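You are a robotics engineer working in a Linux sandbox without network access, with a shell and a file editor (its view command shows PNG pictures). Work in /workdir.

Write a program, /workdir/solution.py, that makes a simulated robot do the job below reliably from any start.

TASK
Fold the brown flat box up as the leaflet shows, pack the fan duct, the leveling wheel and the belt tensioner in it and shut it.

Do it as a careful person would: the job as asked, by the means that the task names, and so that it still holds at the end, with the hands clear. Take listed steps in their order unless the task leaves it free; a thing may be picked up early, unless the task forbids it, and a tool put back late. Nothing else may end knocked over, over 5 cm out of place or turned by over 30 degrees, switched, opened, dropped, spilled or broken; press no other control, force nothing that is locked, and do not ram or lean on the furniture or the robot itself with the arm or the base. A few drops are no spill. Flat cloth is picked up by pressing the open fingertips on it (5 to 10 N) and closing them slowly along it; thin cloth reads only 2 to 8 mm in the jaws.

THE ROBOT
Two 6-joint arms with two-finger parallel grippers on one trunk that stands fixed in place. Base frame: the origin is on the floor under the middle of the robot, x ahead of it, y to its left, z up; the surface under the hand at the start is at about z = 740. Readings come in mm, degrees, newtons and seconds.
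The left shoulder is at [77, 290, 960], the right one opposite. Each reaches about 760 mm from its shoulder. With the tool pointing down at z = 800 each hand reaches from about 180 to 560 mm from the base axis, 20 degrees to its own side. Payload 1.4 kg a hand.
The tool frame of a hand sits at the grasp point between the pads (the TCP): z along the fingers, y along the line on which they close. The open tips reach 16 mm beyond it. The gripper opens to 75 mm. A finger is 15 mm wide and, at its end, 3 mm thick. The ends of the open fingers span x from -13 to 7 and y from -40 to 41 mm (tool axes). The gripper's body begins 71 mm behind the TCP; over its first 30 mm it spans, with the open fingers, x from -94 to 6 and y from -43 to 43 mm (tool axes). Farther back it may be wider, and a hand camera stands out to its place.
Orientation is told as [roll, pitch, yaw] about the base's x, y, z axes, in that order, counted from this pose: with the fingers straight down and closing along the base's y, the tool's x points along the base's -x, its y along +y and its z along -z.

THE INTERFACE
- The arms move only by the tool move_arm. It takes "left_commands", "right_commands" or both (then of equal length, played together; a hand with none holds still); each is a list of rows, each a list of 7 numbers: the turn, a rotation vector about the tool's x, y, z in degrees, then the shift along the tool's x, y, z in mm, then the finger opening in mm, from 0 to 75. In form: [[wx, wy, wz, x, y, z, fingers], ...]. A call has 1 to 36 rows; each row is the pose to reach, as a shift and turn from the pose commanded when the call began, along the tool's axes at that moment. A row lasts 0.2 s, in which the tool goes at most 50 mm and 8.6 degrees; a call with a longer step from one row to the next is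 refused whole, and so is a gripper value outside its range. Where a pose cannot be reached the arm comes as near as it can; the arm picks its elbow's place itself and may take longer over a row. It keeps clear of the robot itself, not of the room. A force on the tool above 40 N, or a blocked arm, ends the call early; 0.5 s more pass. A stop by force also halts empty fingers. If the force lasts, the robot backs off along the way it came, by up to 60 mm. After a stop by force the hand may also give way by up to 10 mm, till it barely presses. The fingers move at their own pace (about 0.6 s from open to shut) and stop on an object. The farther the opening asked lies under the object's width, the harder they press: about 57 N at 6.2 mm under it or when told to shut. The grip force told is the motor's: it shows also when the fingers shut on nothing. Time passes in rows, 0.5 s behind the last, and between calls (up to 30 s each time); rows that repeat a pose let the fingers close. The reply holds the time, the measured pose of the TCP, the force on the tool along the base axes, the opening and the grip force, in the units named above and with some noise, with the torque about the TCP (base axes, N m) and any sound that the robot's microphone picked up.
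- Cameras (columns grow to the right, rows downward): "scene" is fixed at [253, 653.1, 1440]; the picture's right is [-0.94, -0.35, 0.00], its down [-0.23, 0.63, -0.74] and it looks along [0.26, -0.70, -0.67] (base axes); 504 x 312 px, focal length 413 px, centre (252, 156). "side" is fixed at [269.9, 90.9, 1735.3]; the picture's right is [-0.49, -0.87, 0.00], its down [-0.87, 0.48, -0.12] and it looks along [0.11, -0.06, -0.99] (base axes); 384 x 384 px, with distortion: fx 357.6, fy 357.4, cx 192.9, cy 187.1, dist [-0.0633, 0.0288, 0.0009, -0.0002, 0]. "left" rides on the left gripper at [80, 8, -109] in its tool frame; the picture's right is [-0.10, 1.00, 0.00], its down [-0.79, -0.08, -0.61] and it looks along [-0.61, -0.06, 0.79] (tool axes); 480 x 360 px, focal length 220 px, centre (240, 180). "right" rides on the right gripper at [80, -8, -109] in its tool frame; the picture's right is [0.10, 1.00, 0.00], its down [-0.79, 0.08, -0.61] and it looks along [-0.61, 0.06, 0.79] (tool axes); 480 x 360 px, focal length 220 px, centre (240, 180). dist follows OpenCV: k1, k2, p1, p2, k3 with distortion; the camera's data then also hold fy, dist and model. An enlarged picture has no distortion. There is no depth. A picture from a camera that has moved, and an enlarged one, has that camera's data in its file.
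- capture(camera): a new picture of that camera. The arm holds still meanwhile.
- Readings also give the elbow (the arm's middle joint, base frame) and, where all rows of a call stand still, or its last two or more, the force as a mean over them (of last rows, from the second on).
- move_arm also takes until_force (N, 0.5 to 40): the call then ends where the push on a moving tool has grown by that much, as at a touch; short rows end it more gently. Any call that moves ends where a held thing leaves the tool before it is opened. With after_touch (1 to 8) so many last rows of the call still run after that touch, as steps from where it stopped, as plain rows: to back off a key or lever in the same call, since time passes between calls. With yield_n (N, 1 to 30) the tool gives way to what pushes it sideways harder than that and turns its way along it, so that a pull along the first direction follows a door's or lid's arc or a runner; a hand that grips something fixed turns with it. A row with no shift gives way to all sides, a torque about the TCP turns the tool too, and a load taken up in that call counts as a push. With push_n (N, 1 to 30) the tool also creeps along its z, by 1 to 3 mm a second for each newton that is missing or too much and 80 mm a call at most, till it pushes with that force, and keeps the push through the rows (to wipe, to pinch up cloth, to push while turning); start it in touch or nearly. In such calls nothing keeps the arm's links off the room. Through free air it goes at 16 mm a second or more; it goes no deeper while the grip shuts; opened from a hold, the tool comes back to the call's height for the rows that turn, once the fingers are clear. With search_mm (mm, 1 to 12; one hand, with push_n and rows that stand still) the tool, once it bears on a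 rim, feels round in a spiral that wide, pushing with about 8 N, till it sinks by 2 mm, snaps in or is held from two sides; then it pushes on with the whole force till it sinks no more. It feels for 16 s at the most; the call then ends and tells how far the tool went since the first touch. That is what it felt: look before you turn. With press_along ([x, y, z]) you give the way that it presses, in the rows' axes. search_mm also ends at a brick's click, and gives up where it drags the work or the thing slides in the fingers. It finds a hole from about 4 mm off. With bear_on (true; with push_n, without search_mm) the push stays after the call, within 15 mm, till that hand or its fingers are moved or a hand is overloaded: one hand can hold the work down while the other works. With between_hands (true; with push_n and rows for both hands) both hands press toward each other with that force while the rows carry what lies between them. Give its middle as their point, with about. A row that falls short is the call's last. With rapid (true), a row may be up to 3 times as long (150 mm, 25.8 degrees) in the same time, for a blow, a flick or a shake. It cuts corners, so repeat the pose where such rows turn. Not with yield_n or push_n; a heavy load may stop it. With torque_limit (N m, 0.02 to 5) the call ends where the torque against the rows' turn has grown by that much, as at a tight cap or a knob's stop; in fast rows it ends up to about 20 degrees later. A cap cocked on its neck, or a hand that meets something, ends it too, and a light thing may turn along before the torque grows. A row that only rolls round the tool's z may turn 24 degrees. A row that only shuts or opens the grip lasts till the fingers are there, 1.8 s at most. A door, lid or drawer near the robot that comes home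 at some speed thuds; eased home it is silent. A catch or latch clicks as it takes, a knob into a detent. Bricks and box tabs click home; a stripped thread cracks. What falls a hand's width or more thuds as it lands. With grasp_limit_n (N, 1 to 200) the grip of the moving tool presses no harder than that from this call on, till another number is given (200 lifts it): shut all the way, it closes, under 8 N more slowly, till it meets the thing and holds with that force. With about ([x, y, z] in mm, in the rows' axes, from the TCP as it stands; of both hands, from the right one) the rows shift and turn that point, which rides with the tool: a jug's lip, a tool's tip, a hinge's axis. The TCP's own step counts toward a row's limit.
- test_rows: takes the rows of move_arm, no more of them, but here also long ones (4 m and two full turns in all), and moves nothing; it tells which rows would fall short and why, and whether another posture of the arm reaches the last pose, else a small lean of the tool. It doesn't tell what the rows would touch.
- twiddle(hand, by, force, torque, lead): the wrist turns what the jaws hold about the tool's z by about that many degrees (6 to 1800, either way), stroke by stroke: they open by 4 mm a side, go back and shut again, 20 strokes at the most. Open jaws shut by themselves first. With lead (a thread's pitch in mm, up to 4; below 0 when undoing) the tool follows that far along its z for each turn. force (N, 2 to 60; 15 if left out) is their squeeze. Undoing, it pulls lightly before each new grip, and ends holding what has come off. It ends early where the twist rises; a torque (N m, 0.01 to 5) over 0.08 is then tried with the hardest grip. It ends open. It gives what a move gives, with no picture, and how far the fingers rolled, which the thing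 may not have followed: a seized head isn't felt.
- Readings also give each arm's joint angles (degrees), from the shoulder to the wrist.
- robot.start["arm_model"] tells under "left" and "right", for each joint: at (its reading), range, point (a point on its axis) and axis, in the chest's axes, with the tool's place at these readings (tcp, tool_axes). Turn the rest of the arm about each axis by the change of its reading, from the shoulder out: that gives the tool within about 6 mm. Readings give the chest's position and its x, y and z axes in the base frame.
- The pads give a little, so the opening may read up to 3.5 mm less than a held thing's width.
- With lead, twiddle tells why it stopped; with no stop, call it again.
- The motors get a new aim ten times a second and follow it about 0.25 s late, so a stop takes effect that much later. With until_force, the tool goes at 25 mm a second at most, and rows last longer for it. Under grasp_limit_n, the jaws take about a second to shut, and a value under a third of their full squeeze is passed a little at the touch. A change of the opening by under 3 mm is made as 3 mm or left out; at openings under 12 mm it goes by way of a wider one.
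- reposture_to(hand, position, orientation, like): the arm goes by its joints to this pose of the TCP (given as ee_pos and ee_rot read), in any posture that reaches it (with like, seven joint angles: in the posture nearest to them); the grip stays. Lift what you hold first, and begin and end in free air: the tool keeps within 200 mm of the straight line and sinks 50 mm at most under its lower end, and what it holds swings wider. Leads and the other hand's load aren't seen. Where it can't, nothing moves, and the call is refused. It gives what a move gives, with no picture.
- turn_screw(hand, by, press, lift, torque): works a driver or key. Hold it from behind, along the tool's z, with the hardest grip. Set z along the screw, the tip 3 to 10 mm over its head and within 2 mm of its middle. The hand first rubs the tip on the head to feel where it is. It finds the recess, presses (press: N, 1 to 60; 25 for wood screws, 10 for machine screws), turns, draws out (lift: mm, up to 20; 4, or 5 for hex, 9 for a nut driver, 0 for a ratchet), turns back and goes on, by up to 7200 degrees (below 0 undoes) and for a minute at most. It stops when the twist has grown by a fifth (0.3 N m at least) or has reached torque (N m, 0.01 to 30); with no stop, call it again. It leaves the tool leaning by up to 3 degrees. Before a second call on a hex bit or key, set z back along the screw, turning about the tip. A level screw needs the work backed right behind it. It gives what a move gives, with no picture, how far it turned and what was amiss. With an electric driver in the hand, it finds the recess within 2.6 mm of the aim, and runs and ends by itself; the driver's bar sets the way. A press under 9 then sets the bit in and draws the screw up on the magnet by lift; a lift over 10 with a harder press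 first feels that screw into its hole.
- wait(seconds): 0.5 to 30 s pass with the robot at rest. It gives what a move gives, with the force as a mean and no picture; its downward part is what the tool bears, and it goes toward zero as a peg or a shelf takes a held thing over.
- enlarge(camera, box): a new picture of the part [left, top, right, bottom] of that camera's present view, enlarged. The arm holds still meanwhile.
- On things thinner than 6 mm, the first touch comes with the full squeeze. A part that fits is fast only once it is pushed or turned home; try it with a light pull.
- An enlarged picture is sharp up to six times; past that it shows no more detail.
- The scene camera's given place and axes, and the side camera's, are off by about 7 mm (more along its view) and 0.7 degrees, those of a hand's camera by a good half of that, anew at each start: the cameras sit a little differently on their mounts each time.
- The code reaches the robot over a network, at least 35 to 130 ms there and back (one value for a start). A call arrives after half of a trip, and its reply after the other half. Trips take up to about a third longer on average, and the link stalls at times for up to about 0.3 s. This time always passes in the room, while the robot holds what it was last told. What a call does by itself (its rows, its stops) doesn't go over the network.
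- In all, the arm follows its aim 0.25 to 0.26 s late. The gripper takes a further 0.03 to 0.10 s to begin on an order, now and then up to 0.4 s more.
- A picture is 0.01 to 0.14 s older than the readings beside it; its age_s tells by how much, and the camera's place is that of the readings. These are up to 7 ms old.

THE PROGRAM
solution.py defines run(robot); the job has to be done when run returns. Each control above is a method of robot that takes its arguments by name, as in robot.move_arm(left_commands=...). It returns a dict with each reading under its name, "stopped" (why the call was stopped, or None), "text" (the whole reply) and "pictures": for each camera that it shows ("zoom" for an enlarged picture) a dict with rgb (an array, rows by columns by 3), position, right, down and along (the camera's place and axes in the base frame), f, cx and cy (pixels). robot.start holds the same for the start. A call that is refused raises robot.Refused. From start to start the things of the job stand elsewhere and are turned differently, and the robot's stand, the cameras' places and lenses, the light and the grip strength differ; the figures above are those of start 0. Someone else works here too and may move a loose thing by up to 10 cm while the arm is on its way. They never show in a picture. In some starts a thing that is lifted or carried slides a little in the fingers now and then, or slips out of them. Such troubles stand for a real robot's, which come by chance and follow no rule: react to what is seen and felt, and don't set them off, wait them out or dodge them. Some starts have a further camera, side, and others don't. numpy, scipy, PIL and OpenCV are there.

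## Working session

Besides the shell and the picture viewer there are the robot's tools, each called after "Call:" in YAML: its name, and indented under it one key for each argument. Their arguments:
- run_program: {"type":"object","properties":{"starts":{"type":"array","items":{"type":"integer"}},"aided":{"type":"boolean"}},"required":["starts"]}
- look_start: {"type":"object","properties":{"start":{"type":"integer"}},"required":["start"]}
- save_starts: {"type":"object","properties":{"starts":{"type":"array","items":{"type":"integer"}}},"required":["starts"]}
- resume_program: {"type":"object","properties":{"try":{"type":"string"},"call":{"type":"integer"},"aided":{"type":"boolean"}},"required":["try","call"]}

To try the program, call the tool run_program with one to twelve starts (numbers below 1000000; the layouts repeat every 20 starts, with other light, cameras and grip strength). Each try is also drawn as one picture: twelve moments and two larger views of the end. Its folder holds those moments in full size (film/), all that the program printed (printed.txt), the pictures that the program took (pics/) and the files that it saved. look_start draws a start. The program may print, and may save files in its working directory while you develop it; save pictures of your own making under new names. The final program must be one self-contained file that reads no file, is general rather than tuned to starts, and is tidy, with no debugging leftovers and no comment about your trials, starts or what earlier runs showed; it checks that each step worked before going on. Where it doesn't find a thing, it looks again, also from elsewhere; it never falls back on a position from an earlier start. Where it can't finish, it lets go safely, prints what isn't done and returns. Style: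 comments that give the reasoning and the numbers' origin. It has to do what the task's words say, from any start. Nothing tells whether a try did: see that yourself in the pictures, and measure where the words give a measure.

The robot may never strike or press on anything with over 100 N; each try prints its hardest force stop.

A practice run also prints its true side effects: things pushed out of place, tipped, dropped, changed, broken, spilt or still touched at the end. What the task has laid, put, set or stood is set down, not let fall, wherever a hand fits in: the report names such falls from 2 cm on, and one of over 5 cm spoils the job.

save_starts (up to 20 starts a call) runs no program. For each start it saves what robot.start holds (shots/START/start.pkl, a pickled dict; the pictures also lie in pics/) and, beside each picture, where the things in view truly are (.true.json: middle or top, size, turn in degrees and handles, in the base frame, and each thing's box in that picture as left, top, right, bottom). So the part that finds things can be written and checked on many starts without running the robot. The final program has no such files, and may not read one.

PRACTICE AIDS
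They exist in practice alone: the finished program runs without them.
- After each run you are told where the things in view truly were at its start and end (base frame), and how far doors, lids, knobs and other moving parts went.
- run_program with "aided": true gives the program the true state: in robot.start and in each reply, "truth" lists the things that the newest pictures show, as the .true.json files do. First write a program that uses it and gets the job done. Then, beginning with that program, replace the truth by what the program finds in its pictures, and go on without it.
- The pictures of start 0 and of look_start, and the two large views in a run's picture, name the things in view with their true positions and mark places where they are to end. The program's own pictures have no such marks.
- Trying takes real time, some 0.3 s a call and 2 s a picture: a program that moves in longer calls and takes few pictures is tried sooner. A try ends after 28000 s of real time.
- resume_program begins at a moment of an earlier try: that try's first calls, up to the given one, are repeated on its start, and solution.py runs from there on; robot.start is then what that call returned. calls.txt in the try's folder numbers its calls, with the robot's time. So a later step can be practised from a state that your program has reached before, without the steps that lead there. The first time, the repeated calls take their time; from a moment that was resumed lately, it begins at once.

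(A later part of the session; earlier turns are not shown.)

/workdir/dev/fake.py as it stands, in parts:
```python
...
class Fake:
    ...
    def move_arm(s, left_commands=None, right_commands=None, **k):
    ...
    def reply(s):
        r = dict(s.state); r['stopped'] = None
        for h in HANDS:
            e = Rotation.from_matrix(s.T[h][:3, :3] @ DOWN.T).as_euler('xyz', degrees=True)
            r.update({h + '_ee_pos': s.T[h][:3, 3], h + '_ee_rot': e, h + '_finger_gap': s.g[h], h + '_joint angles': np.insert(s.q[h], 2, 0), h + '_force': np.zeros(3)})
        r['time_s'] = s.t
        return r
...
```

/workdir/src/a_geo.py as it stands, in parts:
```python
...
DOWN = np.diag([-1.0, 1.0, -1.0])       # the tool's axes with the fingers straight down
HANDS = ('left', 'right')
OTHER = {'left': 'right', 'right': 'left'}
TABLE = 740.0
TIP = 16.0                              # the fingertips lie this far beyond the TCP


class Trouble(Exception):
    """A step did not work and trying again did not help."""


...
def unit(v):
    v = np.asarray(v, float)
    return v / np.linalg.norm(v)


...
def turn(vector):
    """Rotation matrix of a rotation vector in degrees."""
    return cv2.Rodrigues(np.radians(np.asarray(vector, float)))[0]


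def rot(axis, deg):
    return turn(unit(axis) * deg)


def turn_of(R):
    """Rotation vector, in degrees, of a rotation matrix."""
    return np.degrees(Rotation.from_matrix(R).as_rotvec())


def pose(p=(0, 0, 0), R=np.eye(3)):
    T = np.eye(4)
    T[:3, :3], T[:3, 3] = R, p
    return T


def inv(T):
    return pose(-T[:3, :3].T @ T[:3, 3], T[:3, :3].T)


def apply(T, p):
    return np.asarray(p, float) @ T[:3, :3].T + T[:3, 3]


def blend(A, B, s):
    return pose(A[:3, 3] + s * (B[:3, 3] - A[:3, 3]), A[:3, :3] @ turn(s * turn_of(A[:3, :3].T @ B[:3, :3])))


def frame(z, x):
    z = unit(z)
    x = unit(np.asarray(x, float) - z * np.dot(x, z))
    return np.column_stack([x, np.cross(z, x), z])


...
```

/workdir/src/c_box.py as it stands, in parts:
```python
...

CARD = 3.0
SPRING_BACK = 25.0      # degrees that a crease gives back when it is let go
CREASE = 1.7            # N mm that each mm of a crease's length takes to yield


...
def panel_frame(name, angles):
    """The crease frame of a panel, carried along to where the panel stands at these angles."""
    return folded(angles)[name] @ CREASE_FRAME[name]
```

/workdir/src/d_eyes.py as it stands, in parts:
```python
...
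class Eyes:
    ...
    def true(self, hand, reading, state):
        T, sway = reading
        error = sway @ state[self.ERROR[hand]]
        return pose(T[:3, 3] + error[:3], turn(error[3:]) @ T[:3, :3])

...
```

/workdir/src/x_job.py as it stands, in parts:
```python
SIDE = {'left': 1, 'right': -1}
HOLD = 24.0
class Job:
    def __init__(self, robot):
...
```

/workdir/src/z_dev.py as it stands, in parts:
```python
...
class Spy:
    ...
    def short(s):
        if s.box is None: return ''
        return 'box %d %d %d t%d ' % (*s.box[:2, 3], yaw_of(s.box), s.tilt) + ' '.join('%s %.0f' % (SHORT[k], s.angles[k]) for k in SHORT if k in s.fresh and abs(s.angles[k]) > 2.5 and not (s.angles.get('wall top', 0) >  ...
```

View /workdir/start0/pics/000_scene.png

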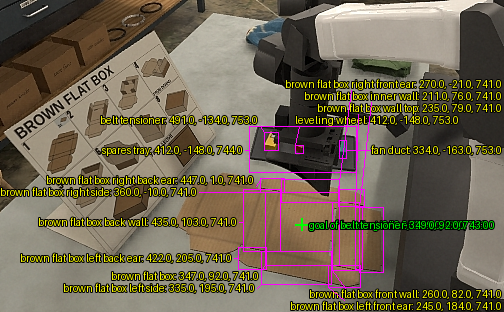

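```bash
cd /workdir; for r in 024 029 033 034 035; do echo "#### $r"; cut -c1-170 runs/${r}_start0/printed.txt | grep -v '^\.*$' | head -75; done
```

```text
#### 024
== sideL call 24 t 41.2
under #26 [  1 121   8][-3 -4  1] box 345 128 3 t0 LS 25 RS 18
75 [-2.  9. -5.] [ 0.  0. -4.] #27 [ 2 85 31][-2 -4 -2] box 345 128 3 t0 LS 83 RS 18
118 [-1.  4.  3.] [ 0.  1. -2.] #28 [ 1 68 26][-5 -3 -1] box 345 128 3 t0 LS 116 RS 18
148 [-1. -3.  2.] [ 0.  0. -0.] #29 [ 1 60 20][ 3 -4 -5] box 345 128 3 t0 LS 135 RS 18
156 [-0. -5. -1.] [ 0. -2. -1.] #30 [ 0 60 19][ -1  -4 -10] box 345 128 3 t0 LS 136 RS 18 LFE -3 LBE -3
free #36  box 345 128 3 t0 LS 78 RS 18
== sideR call 36 t 58.2
under #38 [   0 -120   10][ 4  4 -2] box 345 128 3 t0 LS 78 RS 18
75 [ -0. -17. -15.] [  0.   0. -12.] #39 [  0 -78  41][ 4  5 -1] box 345 128 3 t0 LS 78 RS 95
118 [ -1. -16.  -1.] [  0.  -6. -13.] #40 [  1 -56  30][-2  2 -6] box 345 128 3 t0 LS 78 RS 136
148 [-1. -2. -5.] [  0.  -7. -17.] #41 [  1 -55  27][  1   3 -10] box 345 128 3 t0 LS 78 RS 141 RFE -13 RBE -13
156 [-1. -1. -7.] [  0.  -7. -22.] #42 [  1 -54  25][  2   3 -13] box 345 128 3 t0 LS 78 RS 144 RFE -20 RBE -19
free #48  box 345 128 3 t0 LS 78 RS 84 RFE -9 RBE -9
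== turn call 48 t 75.9
grip #50 [ 0 86 26][ 1 -1 -1] box 348 129 5 t0 LS 77 RS 84 RBE -9
carried #51 [-6 77 31][-5  1 -8] box 346 169 81 t0 LS 78 RS 83 RBE -9
free #55  box 346 168 81 t0 LS 78 RS 83
== earsB call 55 t 86.0
60 [3. 1. 3.] #59 [ 83 -58  19][-4  7  2] box 346 168 81 t0 LS 78 RS 91 RFE -9 RBE 57
120 [-1.  0. -1.] #60 [ 54 -53  23][-2  3  0] box 346 169 81 t0 LS 78 RS 78 RFE -9 RBE 118
152 [-1.  3. -2.] #61 [ 40 -68  23][-1 -2  1] box 346 169 81 t0 LS 78 RS 74 RFE -9 RBE 153
held #64  box 346 169 81 t0 LS 78 RS 74 RFE -9 RBE 153
60 [ 1. -4. -0.] #68 [85 63 24][ 1 -3 -1] box 346 169 81 t0 LS 91 RS 73 RFE -9 LBE 61
120 [ 2. -1. -1.] #69 [51 56 26][ 0 -4 -1] box 346 169 81 t0 LS 74 RS 73 RFE -9 LBE 118 RBE 86
152 [-0. -4.  1.] #70 [39 71 21][-2  0  0] box 346 169 81 t0 LS 70 RS 73 RFE -9 LBE 146 RBE 86
held #73  box 346 169 81 t0 LS 70 RS 73 RFE -9 LBE 146 RBE 86
free #78  box 346 169 81 t0 LS 70 RS 73 RFE -9 LBE 82 RBE 86
== earsF call 78 t 112.6
60 [-0. -6.  4.] #82 [-81 -54  23][-4  5  2] box 346 169 81 t0 LS 70 RS 82 RFE 59 LBE 82 RBE 86
120 [-2.  6. -1.] #83 [-45 -45  27][-3  3  1] box 346 169 81 t0 LS 70 RS 79 RFE 122 LBE 82 RBE 86
152 [-1.  9. -6.] #84 [-29 -56  29][ 6 -7 -2] box 346 169 81 t0 LS 70 RS 75 RFE 146 LBE 82 RBE 86
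held #87  box 346 169 81 t0 LS 70 RS 75 RFE 146 LBE 82 RBE 86
60 [0. 2. 0.] #91 [-82  60  27][-1  0  2] box 346 169 81 t0 LS 76 RS 74 LFE 66 RFE 83 LBE 82 RBE 86
120 [-6. -5. -5.] #92 [-41  48  33][ 4 -2 -2] box 346 169 81 t0 LS 73 RS 74 LFE 128 RFE 83 LBE 82 RBE 86
152 [ 2. -2.  2.] #93 [-32  52  21][ 2  0 -1] box 346 169 81 t0 LS 70 RS 74 LFE 140 RFE 83 LBE 82 RBE 86
held #96  box 346 169 81 t0 LS 70 RS 74 LFE 140 RFE 83 LBE 82 RBE 86
free #101  box 346 169 81 t0 LS 70 RS 74 LFE 79 RFE 83 LBE 82 RBE 86
== flift call 101 t 144.9
push #104 [-151    1    4][ 9  3 -3] box 346 169 81 t0 LS 70 RS 74 LFE 79 RFE 83 LBE 82 RBE 86
10 #105 [-143    0   35][12  1  0] box 346 169 81 t0 LS 70 RS 74 FW 6 WT 15 IW 14 LFE 79 RFE 83 LBE 82 RBE 86
20 #106 [-78  -6  64][ 2 -1  2] box 346 169 81 t0 LS 70 RS 74 WT 17 IW 3 LFE 79 RFE 83 LBE 82 RBE 86
30 #107 [-65  -8  74][ 8 -4  0] box 346 169 81 t0 LS 70 RS 74 WT 17 IW 3 LFE 79 RFE 83 LBE 82 RBE 86
40 #108 [-68  -5  71][ 7 -6 -1] box 346 169 81 t0 LS 70 RS 74 WT 17 IW 3 LFE 79 RFE 83 LBE 82 RBE 86
off #113  box 346 169 81 t0 LS 70 RS 74 WT 17 IW 3 LFE 79 RFE 83 LBE 82 RBE 86
== fover call 113 t 165.3
under #114 [-151    0    9][ 2 -2 -3] box 346 169 82 t0 LS 70 RS 74 WT 18 IW 4 LFE 79 RFE 83 LBE 82 RBE 86
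30 [-0. -0. -0.] #115 [-134    0   39][2 1 1] box 346 169 82 t0 LS 70 RS 74 FW 10 WT 34 IW 12 LFE 79 RFE 83 LBE 82 RBE 86
60 [-5. -0. -6.] #116 [-96   0  75][ 6 -3  1] box 346 169 82 t0 LS 70 RS 74 FW 45 WT 37 IW 13 LFE 79 RFE 83 LBE 82 RBE 86
88 [-5. -0. -4.] #117 [-60   0  81][ 5 -2 -1] box 346 169 82 t0 LS 70 RS 74 FW 73 WT 37 IW 13 LFE 83 RFE 84 LBE 82 RBE 86
40 [-14.   1.  -1.] g9 #118 [-34  -1  75][ 3 -1 -3] box 346 169 82 t0 LS 72 RS 75 FW 94 WT 36 IW 13 LFE 105 RFE 103 LBE 82 RBE 86
70 [-5.  4. -3.] g45 #119 [-32  -4  65][-4  1 -5] box 346 169 82 t0 LS 77 RS 78 FW 92 WT 48 IW 18 LFE 105 RFE 104 LBE 82 RBE 86
100 [4. 3. 6.] g58 #120 [-38  -3  41][-3  0 -6] box 346 168 82 t0 LS 90 RS 90 FW 82 WT 90 IW 23 LFE 90 RFE 90 LBE 82 RBE 86
120 [ 3.  0. -4.] g37 #121 [-38   0  40][ 0 -1 -7] box 346 168 82 t0 LS 90 RS 90 FW 82 WT 88 IW 28 LFE 89 RFE 89 LBE 82 RBE 86
135 [-2. -0. 10.] g31 #122 [-37   0  20][ 3 -2 -3] box 346 168 82 t0 LS 90 RS 90 FW 88 WT 98 IW 46 LFE 90 RFE 90 LBE 82 RBE 86
150 [0. 0. 6.] g23 #123 [-44   0  17][ 5 -3 -2] box 346 168 82 t0 LS 90 RS 90 FW 88 WT 98 IW 59 LFE 90 RFE 90 LBE 82 RBE 86
165 [0. 0. 1.] g16 #124 [-51   0  18][ 2 -1  0] box 346 168 82 t0 LS 88 RS 88 FW 88 WT 79 IW 88 LFE 90 RFE 90 LBE 82 RBE 86
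180 [-0.  0. -2.] g8 #125 [-57   0  19][ 3 -2  0] box 346 168 82 t0 LS 88 RS 88 FW 90 WT 73 IW 108 LFE 90 RFE 90 LBE 82 RBE 86
free #132  box 345 168 82 t0 LS 88 RS 88 FW 90 WT 76 IW 103 LFE 90 RFE 90 LBE 82 RBE 86
#### 029
== fover call 113 t 165.3
under #114 [-151    0   10][ 5 -3 -1] box 346 169 82 t0 LS 70 RS 74 WT 18 IW 4 LFE 79 RFE 83 LBE 82 RBE 86
30 [ 1.  0. -1.] #115 [-135    0   39][ 4 -1  1] box 346 169 82 t0 LS 70 RS 74 FW 9 WT 34 IW 12 LFE 79 RFE 83 LBE 82 RBE 86
60 [-5. -0. -5.] #116 [-96   0  75][ 9 -4  0] box 346 169 82 t0 LS 70 RS 74 FW 45 WT 37 IW 13 LFE 79 RFE 83 LBE 82 RBE 86
88 [-5. -0. -3.] #117 [-60   0  81][ 9 -4  0] box 346 169 82 t0 LS 70 RS 74 FW 73 WT 36 IW 13 LFE 83 RFE 84 LBE 82 RBE 86
40 [-15.  -0.  -1.] g9 #118 [-34   0  75][ 1  0 -4] box 346 169 82 t0 LS 72 RS 75 FW 94 WT 36 IW 13 LFE 105 RFE 103 LBE 82 RBE 86
70 [-5.  3. -3.] g45 #119 [-32  -3  65][ 0 -2 -6] box 346 169 82 t0 LS 77 RS 78 FW 92 WT 48 IW 18 LFE 105 RFE 104 LBE 82 RBE 86
100 [4. 3. 5.] g58 #120 [-38  -3  41][-1  0 -6] box 346 168 82 t0 LS 90 RS 90 FW 81 WT 90 IW 22 LFE 89 RFE 89 LBE 82 RBE 86
120 [ 3.  0. -3.] g36 #121 [-38   0  39][ 3 -2 -8] box 346 168 82 t0 LS 90 RS 90 FW 82 WT 87 IW 29 LFE 89 RFE 89 LBE 82 RBE 86
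x-36 g30 #122 [-38   2   9][-3  2 -2] box 346 168 82 t0 LS 90 RS 90 FW 88 WT 97 IW 54 LFE 90 RFE 90 LBE 82 RBE 86
x-36 g30 #123 [-37   3   8][-1  2 -3] box 346 168 82 t0 LS 90 RS 90 FW 88 WT 97 IW 54 LFE 90 RFE 90 LBE 82 RBE 86
x-58 g8 #124 [-58   2   8][-3  2  1] box 346 168 82 t0 LS 88 RS 88 FW 90 WT 73 IW 108 LFE 90 RFE 90 LBE 82 RBE 86
lim 25 g9.0 f24 #125 [-58   2   7][-1  1 -2] box 346 168 82 t0 LS 88 RS 88 FW 90 WT 73 IW 107 LFE 90 RFE 90 LBE 82 RBE 86
lim 12 g9.0 f13 #126 [-58   2   6][ 0  1 -7] box 346 168 82 t0 LS 88 RS 88 FW 90 WT 74 IW 107 LFE 90 RFE 90 LBE 82 RBE 86
lim 8 g9.3 f7 #127 [-58   2   4][ -2   1 -10] box 346 168 82 t0 LS 88 RS 88 FW 90 WT 80 IW 101 LFE 90 RFE 90 LBE 82 RBE 86
lim 8 g9.6 f8 #128 [-58   2   4][  0  -1 -12] box 346 168 82 t0 LS 88 RS 89 FW 90 WT 80 IW 100 LFE 90 RFE 90 LBE 82 RBE 86
open #129  box 346 168 82 t0 LS 89 RS 89 FW 89 WT 80 IW 99 LFE 90 RFE 90 LBE 82 RBE 86
free #134  box 345 168 82 t0 LS 88 RS 89 FW 89 WT 80 IW 99 LFE 90 RFE 90 LBE 82 RBE 86
== seat call 134 t 197.2
over #136 [-61  -1  52][-1  1 -1] box 345 168 82 t0 LS 88 RS 89 FW 89 WT 80 IW 99 LFE 90 RFE 90 LBE 82 RBE 86
  ~ 137 heard click, click
8 #138 [-61   0  48][ 1  0 -8] box 345 168 82 t0 LS 89 RS 89 FW 89 WT 81 IW 98 LFE 90 RFE 90 LBE 82 RBE 86
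16 #140 [-61   0  46][ -1   2 -17] box 345 168 82 t0 LS 89 RS 89 FW 89 WT 83 IW 96 LFE 90 RFE 90 LBE 82 RBE 86
26 #142 [-63   2  43][  2   0 -26] box 345 168 82 t0 LS 89 RS 89 FW 89 WT 86 IW 94 LFE 90 RFE 90 LBE 82 RBE 86
free #146  box 345 168 82 t0 LS 89 RS 89 FW 89 WT 86 IW 93 LFE 90 RFE 90 LBE 82 RBE 86
== tip call 146 t 208.2
grip #148 [-64  -1  23][ 0 -2 -1] box 346 177 83 t0 LS 89 RS 89 FW 90 WT 86 IW 95 LFE 90 RFE 90 LBE 82 RBE 86
40 #151 [-17  -5  99][ 0  0 -2] box 354 165 92 t37 LS 89 RS 89 FW 91 WT 86 IW 94 BW 36 LFE 90 RFE 90 LBE 84 RBE 86
[ 11.8  11.2 134.5   6.5  57.7  25.3] [0.46, -0.06, 0.12]
70 #153 [ 44  -3 129][ 0 -1 -2] box 357 189 93 t69 LS 89 RS 89 FW 91 WT 86 IW 94 BW 66 LID 3 LFE 90 RFE 90 LBE 88 RBE 88
[-11.6  22.  133.5  10.8  19.9   6.9] [0.24, -0.12, 0.06]
78 #155 [ 61  -2 131][ 1 -1 -2] box 358 196 92 t78 LS 89 RS 89 FW 90 WT 86 IW 94 BW 74 LID 4 LFE 90 RFE 90 LBE 88 RBE 88
[-16.3  30.6 126.5  27.5  11.6  -9.5] [0.25, -0.15, 0.05]
84 #157 [ 74  -1 130][ 4 -2 -4] box 360 202 93 t84 LS 89 RS 89 FW 90 WT 86 IW 95 BW 80 LID 4 LFE 90 RFE 90 LBE 89 RBE 89
[-19.3  42.6 115.1  58.6   7.1 -39.2] [0.14, -0.14, 0.0]
back #160  box 351 150 91 t1 LS 89 RS 89 FW 90 WT 86 IW 95 BW 37 LFE 90 RFE 90 LBE 84 RBE 86
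free #165  box 372 154 150 t0 LS 89 RS 89 FW 89 WT 85 IW 94 BW 40 LFE 90 RFE 90 LBE 84 RBE 86
#### 033
== tip call 146 t 208.2
grip #148 [-64  -1  24][0 1 0] box 346 176 83 t0 
back #154  box 352 151 91 t1 BW 36
free #158  box 352 151 91 t0 BW 36
== wingL call 158 t 230.4
grip #163  box 351 150 92 t1 BW 35
slid #165  box 432 263 -117 t2 BW 35
grip #170  box 431 263 -117 t1 BW 30 LID 3 LW 4
peak #173  box 440 265 -114 t5 BW 36 LID 3 LF -16 LW 156
[0.46, 0.63, -0.55]
free #178  box 436 266 -116 t1 BW 39 LF -4 LW 91
== wingR call 178 t 266.5
slid #180  box 469 288 -93 t1 BW 39 LF -4 LW 91
grip #185  box 469 289 -93 t1 BW 38 LF -4
peak #188  box 469 291 -93 t0 BW 40 LF -15 LW 91 RW 156
[-0.06, -0.39, 0.39]
  move cut short: row 3 (row 3: the arm can't take that pose from this posture; short by 4.0 mm and 3.0 degrees)
TROUBLE cut box 469 290 -93 t0 BW 42 LF -4 LW 91 RW 146
#### 034
== wingR call 178 t 266.5
slid #180  box 461 260 -93 t1 BW 39 LF -4 LW 91
grip #185  box 461 260 -93 t1 BW 38 LF -4
peak #188  box 461 261 -93 t0 BW 39 LF -16 LW 91 RW 156
[-0.07, -0.42, 0.31]
free #193  box 462 263 -91 t0 BW 38 LF -5 RW 89
== home call 193 t 293.0
free #199  box 378 149 110 t0 BW 37 RW 89
== flap call 199 t 304.9
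  (clamped left by 32) [-49.  35. 104.  79.  42. -46.]
Traceback (most recent call last):
  File "solution.py", line 648, in run
    f()
    ~^^
  File "solution.py", line 601, in flap
    self.take('left', P, 200)
    ~~~~~~~~~^^^^^^^^^^^^^^^^
  File "solution.py", line 555, in take
    self.over_to(hand, *P(back=50, gap=45), height); self.look((hand,))
    ~~~~~~~~~~~~^^^^^^^^^^^^^^^^^^^^^^^^^^^^^^^^^^^
  File "solution.py", line 541, in over_to
    self.go({hand: [(up(P), g) for P, g in way[:-1]] + way[-1:]}, mm=45, deg=8)
    ~~~~~~~^^^^^^^^^^^^^^^^^^^^^^^^^^^^^^^^^^^^^^^^^^^^^^^^^^^^^^^^^^^^^^^^^^^^
  File "solution.py", line 337, in go
    if not self.hands.go(paths, **k): raise Trouble('cut')
           ~~~~~~~~~~~~~^^^^^^^^^^^^
  File "solution.py", line 172, in go
    self.last = self.robot.move_arm(**commands, **options)
                ~~~~~~~~~~~~~~~~~~~^^^^^^^^^^^^^^^^^^^^^^^
  File "solution.py", line 302, in call
    r = f(**kw); s.n += 1; s.note(r)
Refused: row 16 steps farther than a row can; nothing moved
#### 035
== flap call 199 t 304.9
  (clamped left by 32) [-49.  35. 104.  79.  42. -46.]
grip #204  box 379 146 111 t3 BW 38 LF -8 LW 91 RW 89
peak #211 [216  -1  59][-1 -1 -2] box 380 149 109 t0 LF 119 LW 91 RW 89
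free #216  box 380 150 109 t0 BW 33 LF 65
== fork call 216 t 332.7
238 #223 [195   2 107][-2  0  2] box 380 150 109 t0 BW 42 LF 66
39.0
225 #226 [184   3 113][-5 -1 -5] box 380 149 109 t0 BW 46 LF 66
28.2
212 #229 [169   4 123][-8  0 -9] box 381 149 109 t0 BW 48 LID 8 LF 66
23.1
203 #232 [163   3  92][0 0 0] box 381 149 109 t0 LF 66 LW 91 RW 89
20.1
203 #235 [178   0  79][ 2 -1  0] box 381 149 109 t0 LF 66 LW 91 RW 89
0.0
free #240  box 381 149 109 t0 BW 34 LF 66
== end call 240 t 351.1
```

View /workdir/runs/048_start0/film.png

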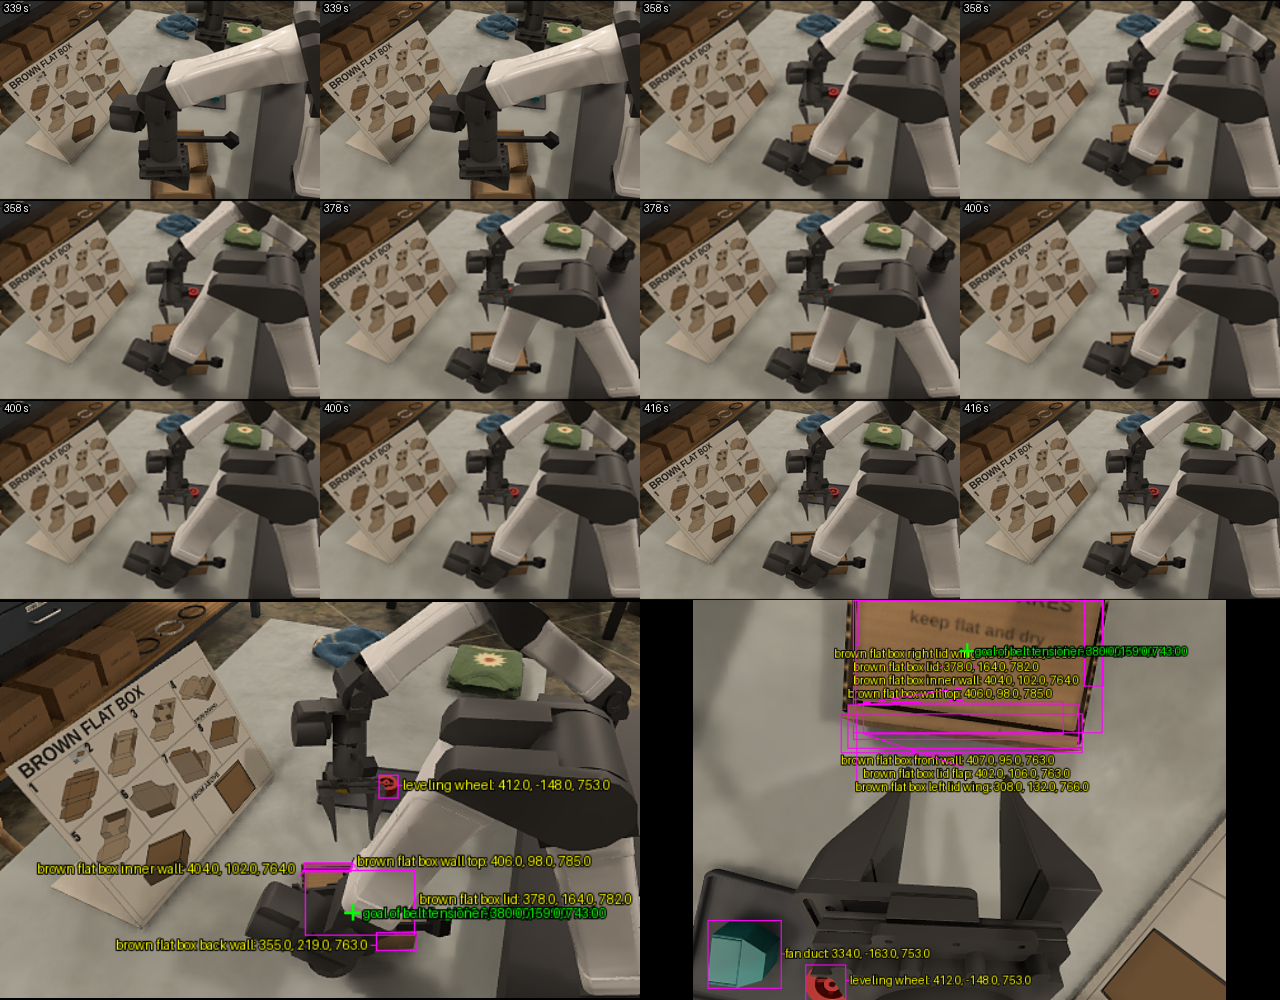

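```bash
cd /workdir; for r in 019 020 021 022 023; do echo "#### $r"; cut -c1-150 runs/${r}_start0/printed.txt | grep -v '^\.*$' | head -16; done; head -30 runs/024_start0/calls.txt | cut -c1-150; cat runs/049_start1/calls.txt | cut -c1-100 | head -20
```

```text
#### 019
== sideL call 22 t 34.1
under #24 [ -1 117   4][ 1 -2 -1] box 345 128 3 t0 LS 26 RS 15
40 [ 2.  1. -3.] [ 1.  1. -2.] #25 [ -2 104  19][ 0 -4 -1] box 345 128 3 t0 LS 52 RS 15
70 [3. 1. 2.] [ 4.  2. -1.] #26 [-3 94 25][ 1 -4  1] box 345 128 3 t0 LS 70 RS 15
100 [ 1. -2.  5.] [4. 0. 3.] #27 [-1 82 25][ 0 -5  0] box 345 128 3 t0 LS 92 RS 15
115 [-1.  1.  1.] [4. 2. 4.] #28 [ 1 72 27][ 1 -4 -1] box 345 128 3 t0 LS 110 RS 15
130 [-2.  1. -1.] [2. 2. 3.] #29 [ 2 66 27][ 0 -3 -1] box 345 128 3 t0 LS 119 RS 15
145 [-3.  1. -2.] [0. 3. 2.] #30 [ 3 59 23][-1 -2 -3] box 345 128 3 t0 LS 133 RS 15
160 [-3. -1. -6.] [-2.  2. -3.] #31 [ 3 58 21][-3 -2 -6] box 345 128 3 t0 LS 137 RS 15 LFE -4 LBE -4
172 [-3. -1. -9.] [ -4.   1. -10.] #32 [ 3 56 18][  1  -4 -11] box 345 128 3 t0 LS 142 RS 15 LFE -14 LBE -14
180 [ -3.  -1. -10.] [ -7.   1. -18.] #33 [ 3 54 15][  0  -6 -18] box 345 128 3 t0 LS 147 RS 15 LFE -27 LBE -27
off #36  box 345 128 3 t0 LS 79 RS 15 LFE -11 LBE -11
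wait #37  box 345 128 3 t0 LS 79 RS 15 LFE -11 LBE -11
wait #38  box 345 128 3 t0 LS 79 RS 15 LFE -11 LBE -11
wait #39  box 345 128 3 t0 LS 79 RS 15 LFE -11 LBE -11
free #43  box 345 128 3 t0 LS 79 RS 15 LFE -11 LBE -11
#### 020
== sideL call 22 t 34.1
under #24 [ -1 117   4][-1 -3  1] box 345 128 3 t0 LS 26 RS 15
in [-1. -0.  2.] #25 [ 1 72 26][-4 -6  0] box 345 128 3 t0 LS 110 RS 15
off #26  box 345 128 3 t0 LS 54 RS 15
wait #27  box 345 128 3 t0 LS 54 RS 15
in [-0.  3. -2.] #28 [ 0 69 30][-1 -4  0] box 345 128 3 t0 LS 114 RS 15
off #29  box 345 128 3 t0 LS 57 RS 15
wait #30  box 345 128 3 t0 LS 57 RS 15
in [-2.  8. -8.] #31 [ 2 64 36][-1 -2 -3] box 345 128 3 t0 LS 116 RS 15
held 8 t=52.8 #32  box 345 128 3 t0 LS 116 RS 15
off #33  box 345 128 3 t0 LS 68 RS 15
wait #34  box 345 128 3 t0 LS 68 RS 15
in [-2.  9. -8.] #35 [ 2 63 36][-4 -4  0] box 345 128 3 t0 LS 117 RS 15
held 25 t=67.5 #36  box 345 129 3 t0 LS 118 RS 15
off #37  box 345 129 3 t0 LS 69 RS 15
wait #38  box 345 129 3 t0 LS 69 RS 15
#### 021
== sideL call 22 t 34.1
under #24 [  0 117   4][-3 -3  1] box 345 128 3 t0 LS 26 RS 15
70 [2. 2. 1.] [1. 1. 1.] #25 [-2 93 25][ 3 -2 -2] box 345 128 3 t0 LS 72 RS 15
115 [ 1. -0.  3.] [2. 1. 3.] #26 [-1 74 25][-2 -3 -2] box 345 128 3 t0 LS 108 RS 15
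145 [-1.  1. -0.] [1. 2. 3.] #27 [ 1 60 21][-3 -4  0] box 345 128 3 t0 LS 134 RS 15
158 [-1. -2. -4.] [0. 0. 0.] #28 [ 1 59 19][-1 -4 -8] box 345 128 3 t0 LS 137 RS 15 LFE -4 LBE -4
free #34  box 345 128 3 t0 LS 78 RS 15
== sideR call 34 t 51.1
under #36 [   0 -119    6][ 4  4 -2] box 345 128 3 t0 LS 78 RS 14
70 [-0. -0. -4.] [-0. -0. -3.] #37 [  0 -95  30][-1  5  1] box 345 128 3 t0 LS 78 RS 62
115 [ 2. 11. 16.] [ 1.  9. 10.] #38 [ -2 -85  12][-2  6 -1] box 345 128 3 t0 LS 78 RS 61
145 [ 3. 19. 15.] [ 3. 22. 20.] #39 [ -3 -80   6][ 3  9 -4] box 345 128 3 t0 LS 78 RS 77
158 [ 3. 22. 10.] [ 4. 24. 17.] #40 [ -3 -79   5][ 3 11 -5] box 345 128 3 t0 LS 78 RS 85
free #46  box 345 128 3 t0 LS 78 RS 47
TROUBLE right side box 345 128 3 t0 LS 78 RS 47
#### 022
== sideR call 34 t 51.1
  move cut short: stopped in row 7 (right hand): the force on the tool passed its limit at 40 N (the readings are from after the stop); the commanded 
TROUBLE cut box 345 128 3 t0 LS 78 RS 15
#### 023
== leverR call 4 t 5.6
lever #9 [ -1 -59 149][ 7 14 -4] box 344 152 2 t43 LS 43 RS 10 BW 13 LW 6
free #14  box 345 128 3 t0 LS 16
== leverL call 14 t 23.4
lever #19 [ -1  25 152][ 6 -4  2] box 346 102 3 t47 LS 43 RS 47 FW 3 BW 15 RW 7
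free #24  box 345 128 3 t0 LS 25 RS 18
== sideL call 24 t 41.2
under #26 [  0 121   8][-2 -5  2] box 345 128 3 t0 LS 25 RS 18
70 [-3. -8. -2.] [-2. -6. -2.] #27 [  3 107  26][ 0 -7  0] box 345 128 3 t0 LS 51 RS 18
100 [-2. 13. -2.] [-4.  4. -3.] #28 [ 2 67 33][ 1 -4 -2] box 345 128 3 t0 LS 110 RS 18
124 [-1.  5.  0.] [-5.  8. -3.] #29 [ 1 63 29][-2 -2 -3] box 345 128 3 t0 LS 122 RS 18
148 [ 0. -1. -1.] [-4.  7. -3.] #30 [ 0 59 22][-2 -1 -7] box 345 128 3 t0 LS 135 RS 18
156 [ 0. -3. -2.] [-4.  4. -5.] #31 [ 0 58 20][  3  -2 -11] box 345 128 3 t0 LS 138 RS 18 LFE -5 LBE -5
free #37  box 345 128 3 t0 LS 79 RS 18
== sideR call 37 t 58.7
under #39 [  -1 -119    9][ 3  4 -2] box 345 128 3 t0 LS 79 RS 18
1 2.6 s move_arm
2 4.2 s move_arm
3 5.6 s move_arm
4 5.7 s enlarge
5 7.9 s move_arm
6 9.5 s move_arm
7 11.9 s move_arm
8 15.8 s move_arm
9 19.4 s wait
10 21.8 s move_arm
11 23.4 s move_arm
12 23.4 s capture
13 23.5 s capture
14 23.6 s enlarge
15 24.6 s move_arm
16 26.6 s move_arm
17 28.4 s move_arm
18 32.8 s move_arm
19 36.4 s wait
20 39.2 s move_arm
21 41.2 s move_arm
22 41.2 s capture
23 41.3 s capture
24 41.4 s enlarge
25 42.6 s move_arm
26 45.4 s move_arm
27 47.4 s move_arm
28 48.8 s move_arm
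29 49.8 s move_arm
30 50.6 s move_arm
1 1.8 s move_arm
2 3.5 s move_arm
3 3.6 s capture
4 5.4 s move_arm
5 5.4 s capture
6 7.2 s move_arm
7 7.2 s capture
8 11.2 s move_arm
9 11.3 s capture
10 14.3 s move_arm
11 14.3 s capture
12 19.9 s move_arm
13 20.0 s capture
14 21.7 s move_arm
15 21.8 s capture
16 23.6 s move_arm
17 23.6 s capture
18 25.4 s move_arm
19 25.4 s capture
20 27.0 s move_arm
```

```bash
cd /workdir; ls runs/049_start1 runs/049_start1/pics | head -40; cat runs/049_start1/pics/003_left.json 2>/dev/null | head -c 600; df -h /workdir | tail -1; du -sh runs; python3 - <<'E'
import json
for s in range(20):
    th=json.load(open(f'/workdir/shots/{s}/pics/000_left.true.json'))['things']
    th+=json.load(open(f'/workdir/shots/{s}/pics/000_scene.true.json'))['things']
    T={t['name']:t for t in th}
    if s==0: print(list(T))
    o=[]
    for n in T:
        if not n.startswith('brown'): o.append('%s %s %s'%(n[:9],[round(v) for v in T[n]['centre'][:2]],round(T[n].get('yaw',0))))
    print(s,' | '.join(o))
E
```

```text
runs/049_start1:
calls.txt
film
film.png
log.pkl
pics
printed.txt
solution.py

runs/049_start1/pics:
000_left.json
000_left.png
000_right.json
000_right.png
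000_scene.json
000_scene.png
000_side.json
000_side.png
003_left.json
003_left.png
006_left.json
006_left.png
008_left.json
008_left.png
011_left.json
011_left.png
013_left.json
013_left.png
016_left.json
016_left.png
018_left.json
018_left.png
020_left.json
020_left.png
023_left.json
023_left.png
025_left.json
025_left.png
030_right.json
030_right.png
{"position": [250.1, 158.8, 1013.7], "right": [0.099, 0.9951, 0.0035], "down": [0.788, -0.0805, 0.6103], "along": [0.6076, -0.0576, -0.7922], "f": 219.6, "cx": 240.0, "cy": 180.0, "age_s": 0.096}/dev/vda        252G  2.6G   79G   4% /
912M	runs
['brown flat box', 'fan duct', 'brown flat box inside', 'leveling wheel', 'belt tensioner', 'spares tray', 'brown flat box left side', 'brown flat box front wall', 'brown flat box left front ear', 'brown flat box wall top', 'brown flat box inner wall', 'brown flat box left back ear', 'brown flat box back wall', 'brown flat box right side', 'brown flat box right front ear', 'brown flat box right back ear']
0 fan duct [334, -163] -74 | leveling  [412, -148] -80 | belt tens [491, -134] -88 | spares tr [412, -148] -80
1 fan duct [351, -102] -106 | leveling  [425, -132] -112 | belt tens [499, -162] -120 | folded gr [280, -628] -1
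2 fan duct [458, -70] -61 | leveling  [532, -38] -67 | belt tens [605, -7] -75 | folded gr [380, -528] -1
3 fan duct [326, -135] -89 | leveling  [406, -142] -95 | belt tens [485, -148] -103 | spares tr [406, -142] -95
4 fan duct [403, -149] -83 | leveling  [483, -149] -89 | belt tens [563, -148] -97 | spares tr [483, -149] -89
5 fan duct [330, -105] -98 | leveling  [407, -124] -104 | belt tens [485, -144] -112 | spares tr [407, -124] -104
6 fan duct [331, -127] -74 | leveling  [410, -113] -80 | belt tens [489, -100] -88
7 fan duct [427, -137] -78 | leveling  [506, -128] -84 | belt tens [586, -120] -92 | spares tr [506, -128] -84
8 fan duct [446, -108] -86 | leveling  [526, -111] -92 | belt tens [606, -114] -100 | folded gr [380, -628] -1
9 fan duct [386, -228] -60 | leveling  [459, -196] -66 | belt tens [532, -163] -74 | spares tr [459, -196] -66
10 fan duct [430, -179] -94 | leveling  [509, -193] -100 | belt tens [587, -207] -108 | spares tr [509, -193] -100
11 fan duct [371, -8] -80 | leveling  [450, -3] -86 | belt tens [530, 3] -94 | spares tr [450, -3] -86
12 fan duct [384, -174] -92 | leveling  [463, -185] -98 | belt tens [542, -197] -106 | spares tr [463, -185] -98
13 fan duct [364, -107] -103 | leveling  [440, -133] -109 | belt tens [515, -159] -117 | spares tr [440, -133] -109
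14 fan duct [324, -186] -88 | leveling  [404, -193] -94 | belt tens [483, -199] -102 | spares tr [404, -193] -94
15 fan duct [337, -98] -105 | leveling  [412, -127] -111 | belt tens [487, -155] -119 | spares tr [412, -127] -111
16 fan duct [374, -80] -69 | leveling  [451, -59] -75 | belt tens [529, -39] -83 | spares tr [451, -59] -75
17 fan duct [449, -100] -106 | leveling  [523, -130] -112 | belt tens [597, -159] -120 | folded gr [381, -628] -1
18 fan duct [385, -33] -85 | leveling  [465, -34] -91 | belt tens [545, -35] -99 | folded gr [330, -528] -1
19 fan duct [356, -104] -89 | leveling  [436, -111] -95 | belt tens [516, -118] -103 | spares tr [436, -111] -95
```

```bash
cd /workdir; mkdir -p dev/old; cp src/* dev/old/; python3 - <<'E'
import re
p='/workdir/src/a_geo.py'; s=open(p).read()
s=s.replace('''class Trouble(Exception):
    """A step did not work and trying again did not help."""
''','''class Snag(Exception):
    """A move was cut short or a thing was not where it should be: let go, look and try again."""


class Trouble(Exception):
    """A step did not work, and trying again did not help."""
''')
s=s.replace("TABLE = 740.0\n","SIDE = {'left': 1, 'right': -1}\nTABLE = 740.0\n")
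s+='''
def apart(A, B):
    """The mm and the degrees between two poses."""
    step = inv(A) @ B
    return np.array([np.linalg.norm(step[:3, 3]), np.linalg.norm(turn_of(step[:3, :3]))])


def tip_at(tip, R):
    """The tool pose that has the fingertips at this point."""
    return pose(np.asarray(tip, float) - TIP * R[:, 2], R)


def backed(T, mm):
    return T @ pose([0, 0, -mm])


'''
open(p,'w').write(s)
E
cat > src/b_arm.py <<'E'
# ---------------------------------------------------------------- the arms

JOINTS = [0, 1, 3, 4, 5, 6]                         # the third joint never moves
STIFFNESS = np.array([75, 75, 75, 13, 12, 12.0])    # N m/rad: measured torque over lag of each joint


class Arm:
    """Kinematics of one arm, and the command that makes its soft joints give a wanted force."""

    def __init__(self, start, hand):
        model = start['arm_model'][hand]
        self.chest = pose(start['chest position'], np.array(start['chest axes']).T)
        self.zero = self.latest = np.array(model['at'])[JOINTS]
        self.range = np.array(model['range'])[JOINTS] + [2, -2]
        self.range[2, 0] = 24       # an elbow straighter than this is not followed
        self.points = np.array(model['point'])[JOINTS]
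        self.axes = np.array([unit(model['axis'][j]) for j in JOINTS])
        self.tool = pose(model['tcp'], frame(model['tool_axes'][2], model['tool_axes'][0]))
        self.shoulder = apply(self.chest, self.points[0])

    def forward(self, q):
        """Tool pose and Jacobian (mm and rad per rad) at the joint angles q."""
        T, points, axes = self.chest, [], []
        for point, axis, angle in zip(self.points, self.axes, q - self.zero):
            points.append(apply(T, point))
            axes.append(T[:3, :3] @ axis)
            R = turn(axis * angle)
            T = T @ pose(point - R @ point, R)
        T = T @ self.tool
        return T, np.vstack([np.cross(axes, T[:3, 3] - np.array(points)).T, np.array(axes).T])

    def solve(self, T, q, lever=200.0):
        """Joint angles for the pose T, starting from q, and by how many mm they miss it (a radian counts as lever)."""
        weight = np.array([1, 1, 1, lever, lever, lever])
        for _ in range(60):
            now, J = self.forward(q)
            error = np.r_[T[:3, 3] - now[:3, 3], np.radians(turn_of(T[:3, :3] @ now[:3, :3].T))] * weight
            J = J * weight[:, None]
            downhill = J.T @ error
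            J[:, np.where(downhill < 0, q <= self.range[:, 0], q >= self.range[:, 1])] = 0    # joints at their stops
            step = np.degrees(np.linalg.solve(J.T @ J + 25 * np.eye(6), J.T @ error))
            if np.abs(step).max() < 0.01:
                break
            q = np.clip(q + step * min(1, 20 / np.abs(step).max()), self.range[:, 0], self.range[:, 1])
        return q, np.linalg.norm(error)

    def nearest(self, T, q):
        """Like solve; but out of reach the tool leans rather than misses its place."""
        q, miss = self.solve(T, q)
        return (self.solve(T, q, 40.0)[0] if miss > 0.3 else q), miss

    def posture(self, T):
        """Elbow-up joint angles for the pose T, or for the nearest pose that they allow."""
        found = [self.nearest(T, self.latest)]
        if found[0][1] > 0.3:
            wrist = apply(T, [-44, 0, -200]) - self.shoulder
            heading = -np.degrees(np.arctan2(wrist[1], wrist[0]))
            found += [self.nearest(T, np.array([heading, 20, 88, 70, 90, roll])) for roll in (70, -70)]
        self.latest = min(found, key=lambda one: round(one[1] / 3))[0]
        return self.latest

    def sway(self, q):
        """Shift (mm) and turn (degrees) of the tool for each of its errors.

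        They are: a degree in each joint, a mm along each axis at the arm's foot, and a mm and a degree
        along each axis at the tool.
        """
        J = self.forward(q)[1]
        return np.c_[np.r_[np.radians(J[:3]), J[3:]], np.eye(6, 3), np.eye(6)]

    def pushing(self, T, force):
        """The pose to command so that the tool rests at T while its tips push with this force."""
        q = self.posture(T)
        torque = self.forward(q)[1].T @ np.r_[force, np.cross(TIP * T[:3, 2], force)] / 1000
        return self.forward(q + np.degrees(torque / STIFFNESS))[0]


class Hands:
    """Moves both hands through absolute poses and keeps the last readings."""

    def __init__(self, robot):
        self.robot, self.last = robot, robot.start
        self.arm = {h: Arm(robot.start, h) for h in HANDS}
        self.command = {h: (self.read(h), self.gap(h)) for h in HANDS}
        self.clicks = 0

    def read(self, hand):
        roll, pitch, yaw = self.last[hand + '_ee_rot']
        return pose(self.last[hand + '_ee_pos'], rot(Z, yaw) @ rot(Y, pitch) @ rot(X, roll) @ DOWN)

    def joints(self, hand):
        return np.array(self.last[hand + '_joint angles'])[JOINTS]

    def gap(self, hand):
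        return self.last[hand + '_finger_gap']

    def keep(self, reply):
        self.last = reply
        self.clicks += str(reply.get('heard')).count('click')

    def wait(self, seconds):
        self.keep(self.robot.wait(seconds=seconds))

    def go(self, paths, mm=30.0, deg=7.0, rest=0, resumes=4, **options):
        """Play {hand: [(pose, opening), ...]} together in rows of at most mm and deg, then rest for some rows."""
        rows = self.in_steps(paths, mm, deg)
        rows = self.in_steps({h: self.within_reach(h, r) for h, r in rows.items()}, 49, 8.4)
        rows = {h: r + r[-1:] * rest for h, r in rows.items()}
        for first in range(0, max(map(len, rows.values())), 36):
            part = {h: r[first:first + 36] for h, r in rows.items()}
            commands = {h + '_commands': [self.row(h, *row) for row in r] for h, r in part.items()}
            self.keep(self.robot.move_arm(**commands, **options))
            self.command.update({h: r[-1] for h, r in part.items()})
            stopped = self.last['stopped'] or ''
            if not stopped and not any('out of reach' in key for key in self.last):
                continue
            # A stop makes the measured poses the commanded ones, for both hands.
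            ahead = {h: [self.command[h]] for h in HANDS}
            self.command.update({h: (self.read(h), self.command[h][1]) for h in (HANDS if stopped else paths)})
            if not resumes or 'left the tool' not in stopped:
                raise Snag(stopped or 'a pose is out of reach')
            # Card that slides off a finger gives this stop, too. The look after the step tells what came of it.
            row = first + int(re.search(r'row (\d+)', stopped).group(1)) - 1
            ahead.update({h: r[min(row, len(r) - 1):] for h, r in rows.items()})
            return self.go(ahead, mm, deg, 0, resumes - 1, **options)

    def in_steps(self, paths, mm, deg):
        """The paths cut into rows of at most mm and deg, equally many for each hand."""
        count = max(map(len, paths.values()))
        paths = {h: [self.command[h]] + p + p[-1:] * (count - len(p)) for h, p in paths.items()}
        rows = {h: [] for h in paths}
        for i in range(count):
            n = max(1, *(int(np.ceil(max(apart(p[i][0], p[i + 1][0]) / [mm, deg]))) for p in paths.values()))
            for h, p in paths.items():
                (A, a), (B, b) = p[i:i + 2]
                rows[h] += [(blend(A, B, k / n), a + (b - a) * k / n) for k in range(1, n + 1)]
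        return rows

    def within_reach(self, hand, rows):
        """The rows, each moved to the nearest pose that the joints allow, so that none falls short."""
        arm, q, out = self.arm[hand], self.joints(hand), []
        for T, gap in rows:
            q, miss = arm.nearest(T, q)
            out.append((arm.forward(q)[0] if miss > 0.3 else T, gap))
        return out

    def row(self, hand, T, gap):
        step = inv(self.command[hand][0]) @ T
        return [float(v) for v in (*turn_of(step[:3, :3]), *step[:3, 3], np.clip(gap, 0, 75))]

    def way_to(self, hand, goal, level):
        """A way up to this level, across and down to the goal. It is even in the joints, so the wrist unwinds."""
        def raised(T):
            return pose([*T[:2, 3], max(T[2, 3], level)], T[:3, :3])
        arm, (start, gap) = self.arm[hand], self.command[hand]
        if all(apart(start, goal[0]) < [45, 25]):
            return [goal]
        first, last = arm.solve(start, self.joints(hand))[0], arm.posture(goal[0])
        across = [(raised(arm.forward(first + s * (last - first))[0]), gap + s * (goal[1] - gap))
                  for s in np.linspace(0, 1, 7)[1:-1]]
        return [(raised(start), gap)] + across + [goal]


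E
python3 - <<'E'
p='/workdir/src/c_box.py'; s=open(p).read()
s=s.replace('''SPRING_BACK = 25.0      # degrees that a crease gives back when it is let go
CREASE = 1.7            # N mm that each mm of a crease's length takes to yield
''','')
s+='''

def bending(crease, angles, panel, r, off, moment):
    """A point r along a panel and off behind it, and the force there that gives the crease this moment (N mm)."""
    point = apply(panel_frame(panel, angles), [r, 0, -off])
    C = panel_frame(crease, angles)
    axis, radius = -C[:3, 1], point - C[:3, 3]
    radius -= axis * (radius @ axis)
    return point, moment * np.cross(axis, radius) / (radius @ radius)


def bearing(crease, angles, panel, edge, r, R, moment):
    """Tip, axes and force of a finger that bends a crease from behind a panel, with its tip r along the panel.

    A finger that stands steeper than the panel bears on the panel's edge instead of with its tip.
    """
    P = panel_frame(panel, angles)
    out, _, inward = -R[:, 2] @ P[:3, :3]
    slope = np.clip(inward / max(out, 0.1) + 0.17, 0, 1)        # 0.17 is the finger's own taper
    force = bending(crease, angles, panel, np.interp(slope, [0, 0.2], [r, edge]), 0, moment)[1]
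    force -= P[:3, 0] * np.linalg.norm(force) * slope * 0.6
    tip = apply(P, [r, 0, -4 - (edge - r) * slope])
    tip[2] = max(tip[2], SCOOP)
    return tip, R, force
'''
s=s.replace("CARD = 3.0\n","CARD = 3.0\nSCOOP = 7.0         # height of a fingertip that slips under a raised edge; any lower, it may jam on the table\n")
open(p,'w').write(s)
E
python3 - <<'E'
import pickle,numpy as np
L=pickle.load(open('/workdir/runs/029_start0/log.pkl','rb'))
for e in L:
    if 'heard' in e['reply']: print(e['n'],repr(e['reply']['heard']))
L=pickle.load(open('/workdir/runs/048_start0/log.pkl','rb'))
for e in L:
    if e['call']=='wait': print(list(e['reply']));break
for e in L:
    if e['call']=='move_arm': print(list(e['reply']), list(e['reply'].get('pictures',{})));break
E
```

```text
137 'click, click'
['stopped', 'text', 'time_s', 'left_ee_pos', 'left_ee_rot', 'left_force', 'left_mean force', 'left_ft_torque', 'left_finger_gap', 'left_grip_force', 'left_joint angles', 'left_elbow', 'right_ee_pos', 'right_ee_rot', 'right_force', 'right_mean force', 'right_ft_torque', 'right_finger_gap', 'right_grip_force', 'right_joint angles', 'right_elbow', 'chest position', 'chest axes', 'truth', 'pictures']
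['stopped', 'text', 'time_s', 'left_ee_pos', 'left_ee_rot', 'left_force', 'left_mean force', 'left_ft_torque', 'left_finger_gap', 'left_grip_force', 'left_joint angles', 'left_elbow', 'right_ee_pos', 'right_ee_rot', 'right_force', 'right_mean force', 'right_ft_torque', 'right_finger_gap', 'right_grip_force', 'right_joint angles', 'right_elbow', "right joints allow a turn about the tool's z of", 'chest position', 'chest axes', 'truth', 'pictures'] []
```

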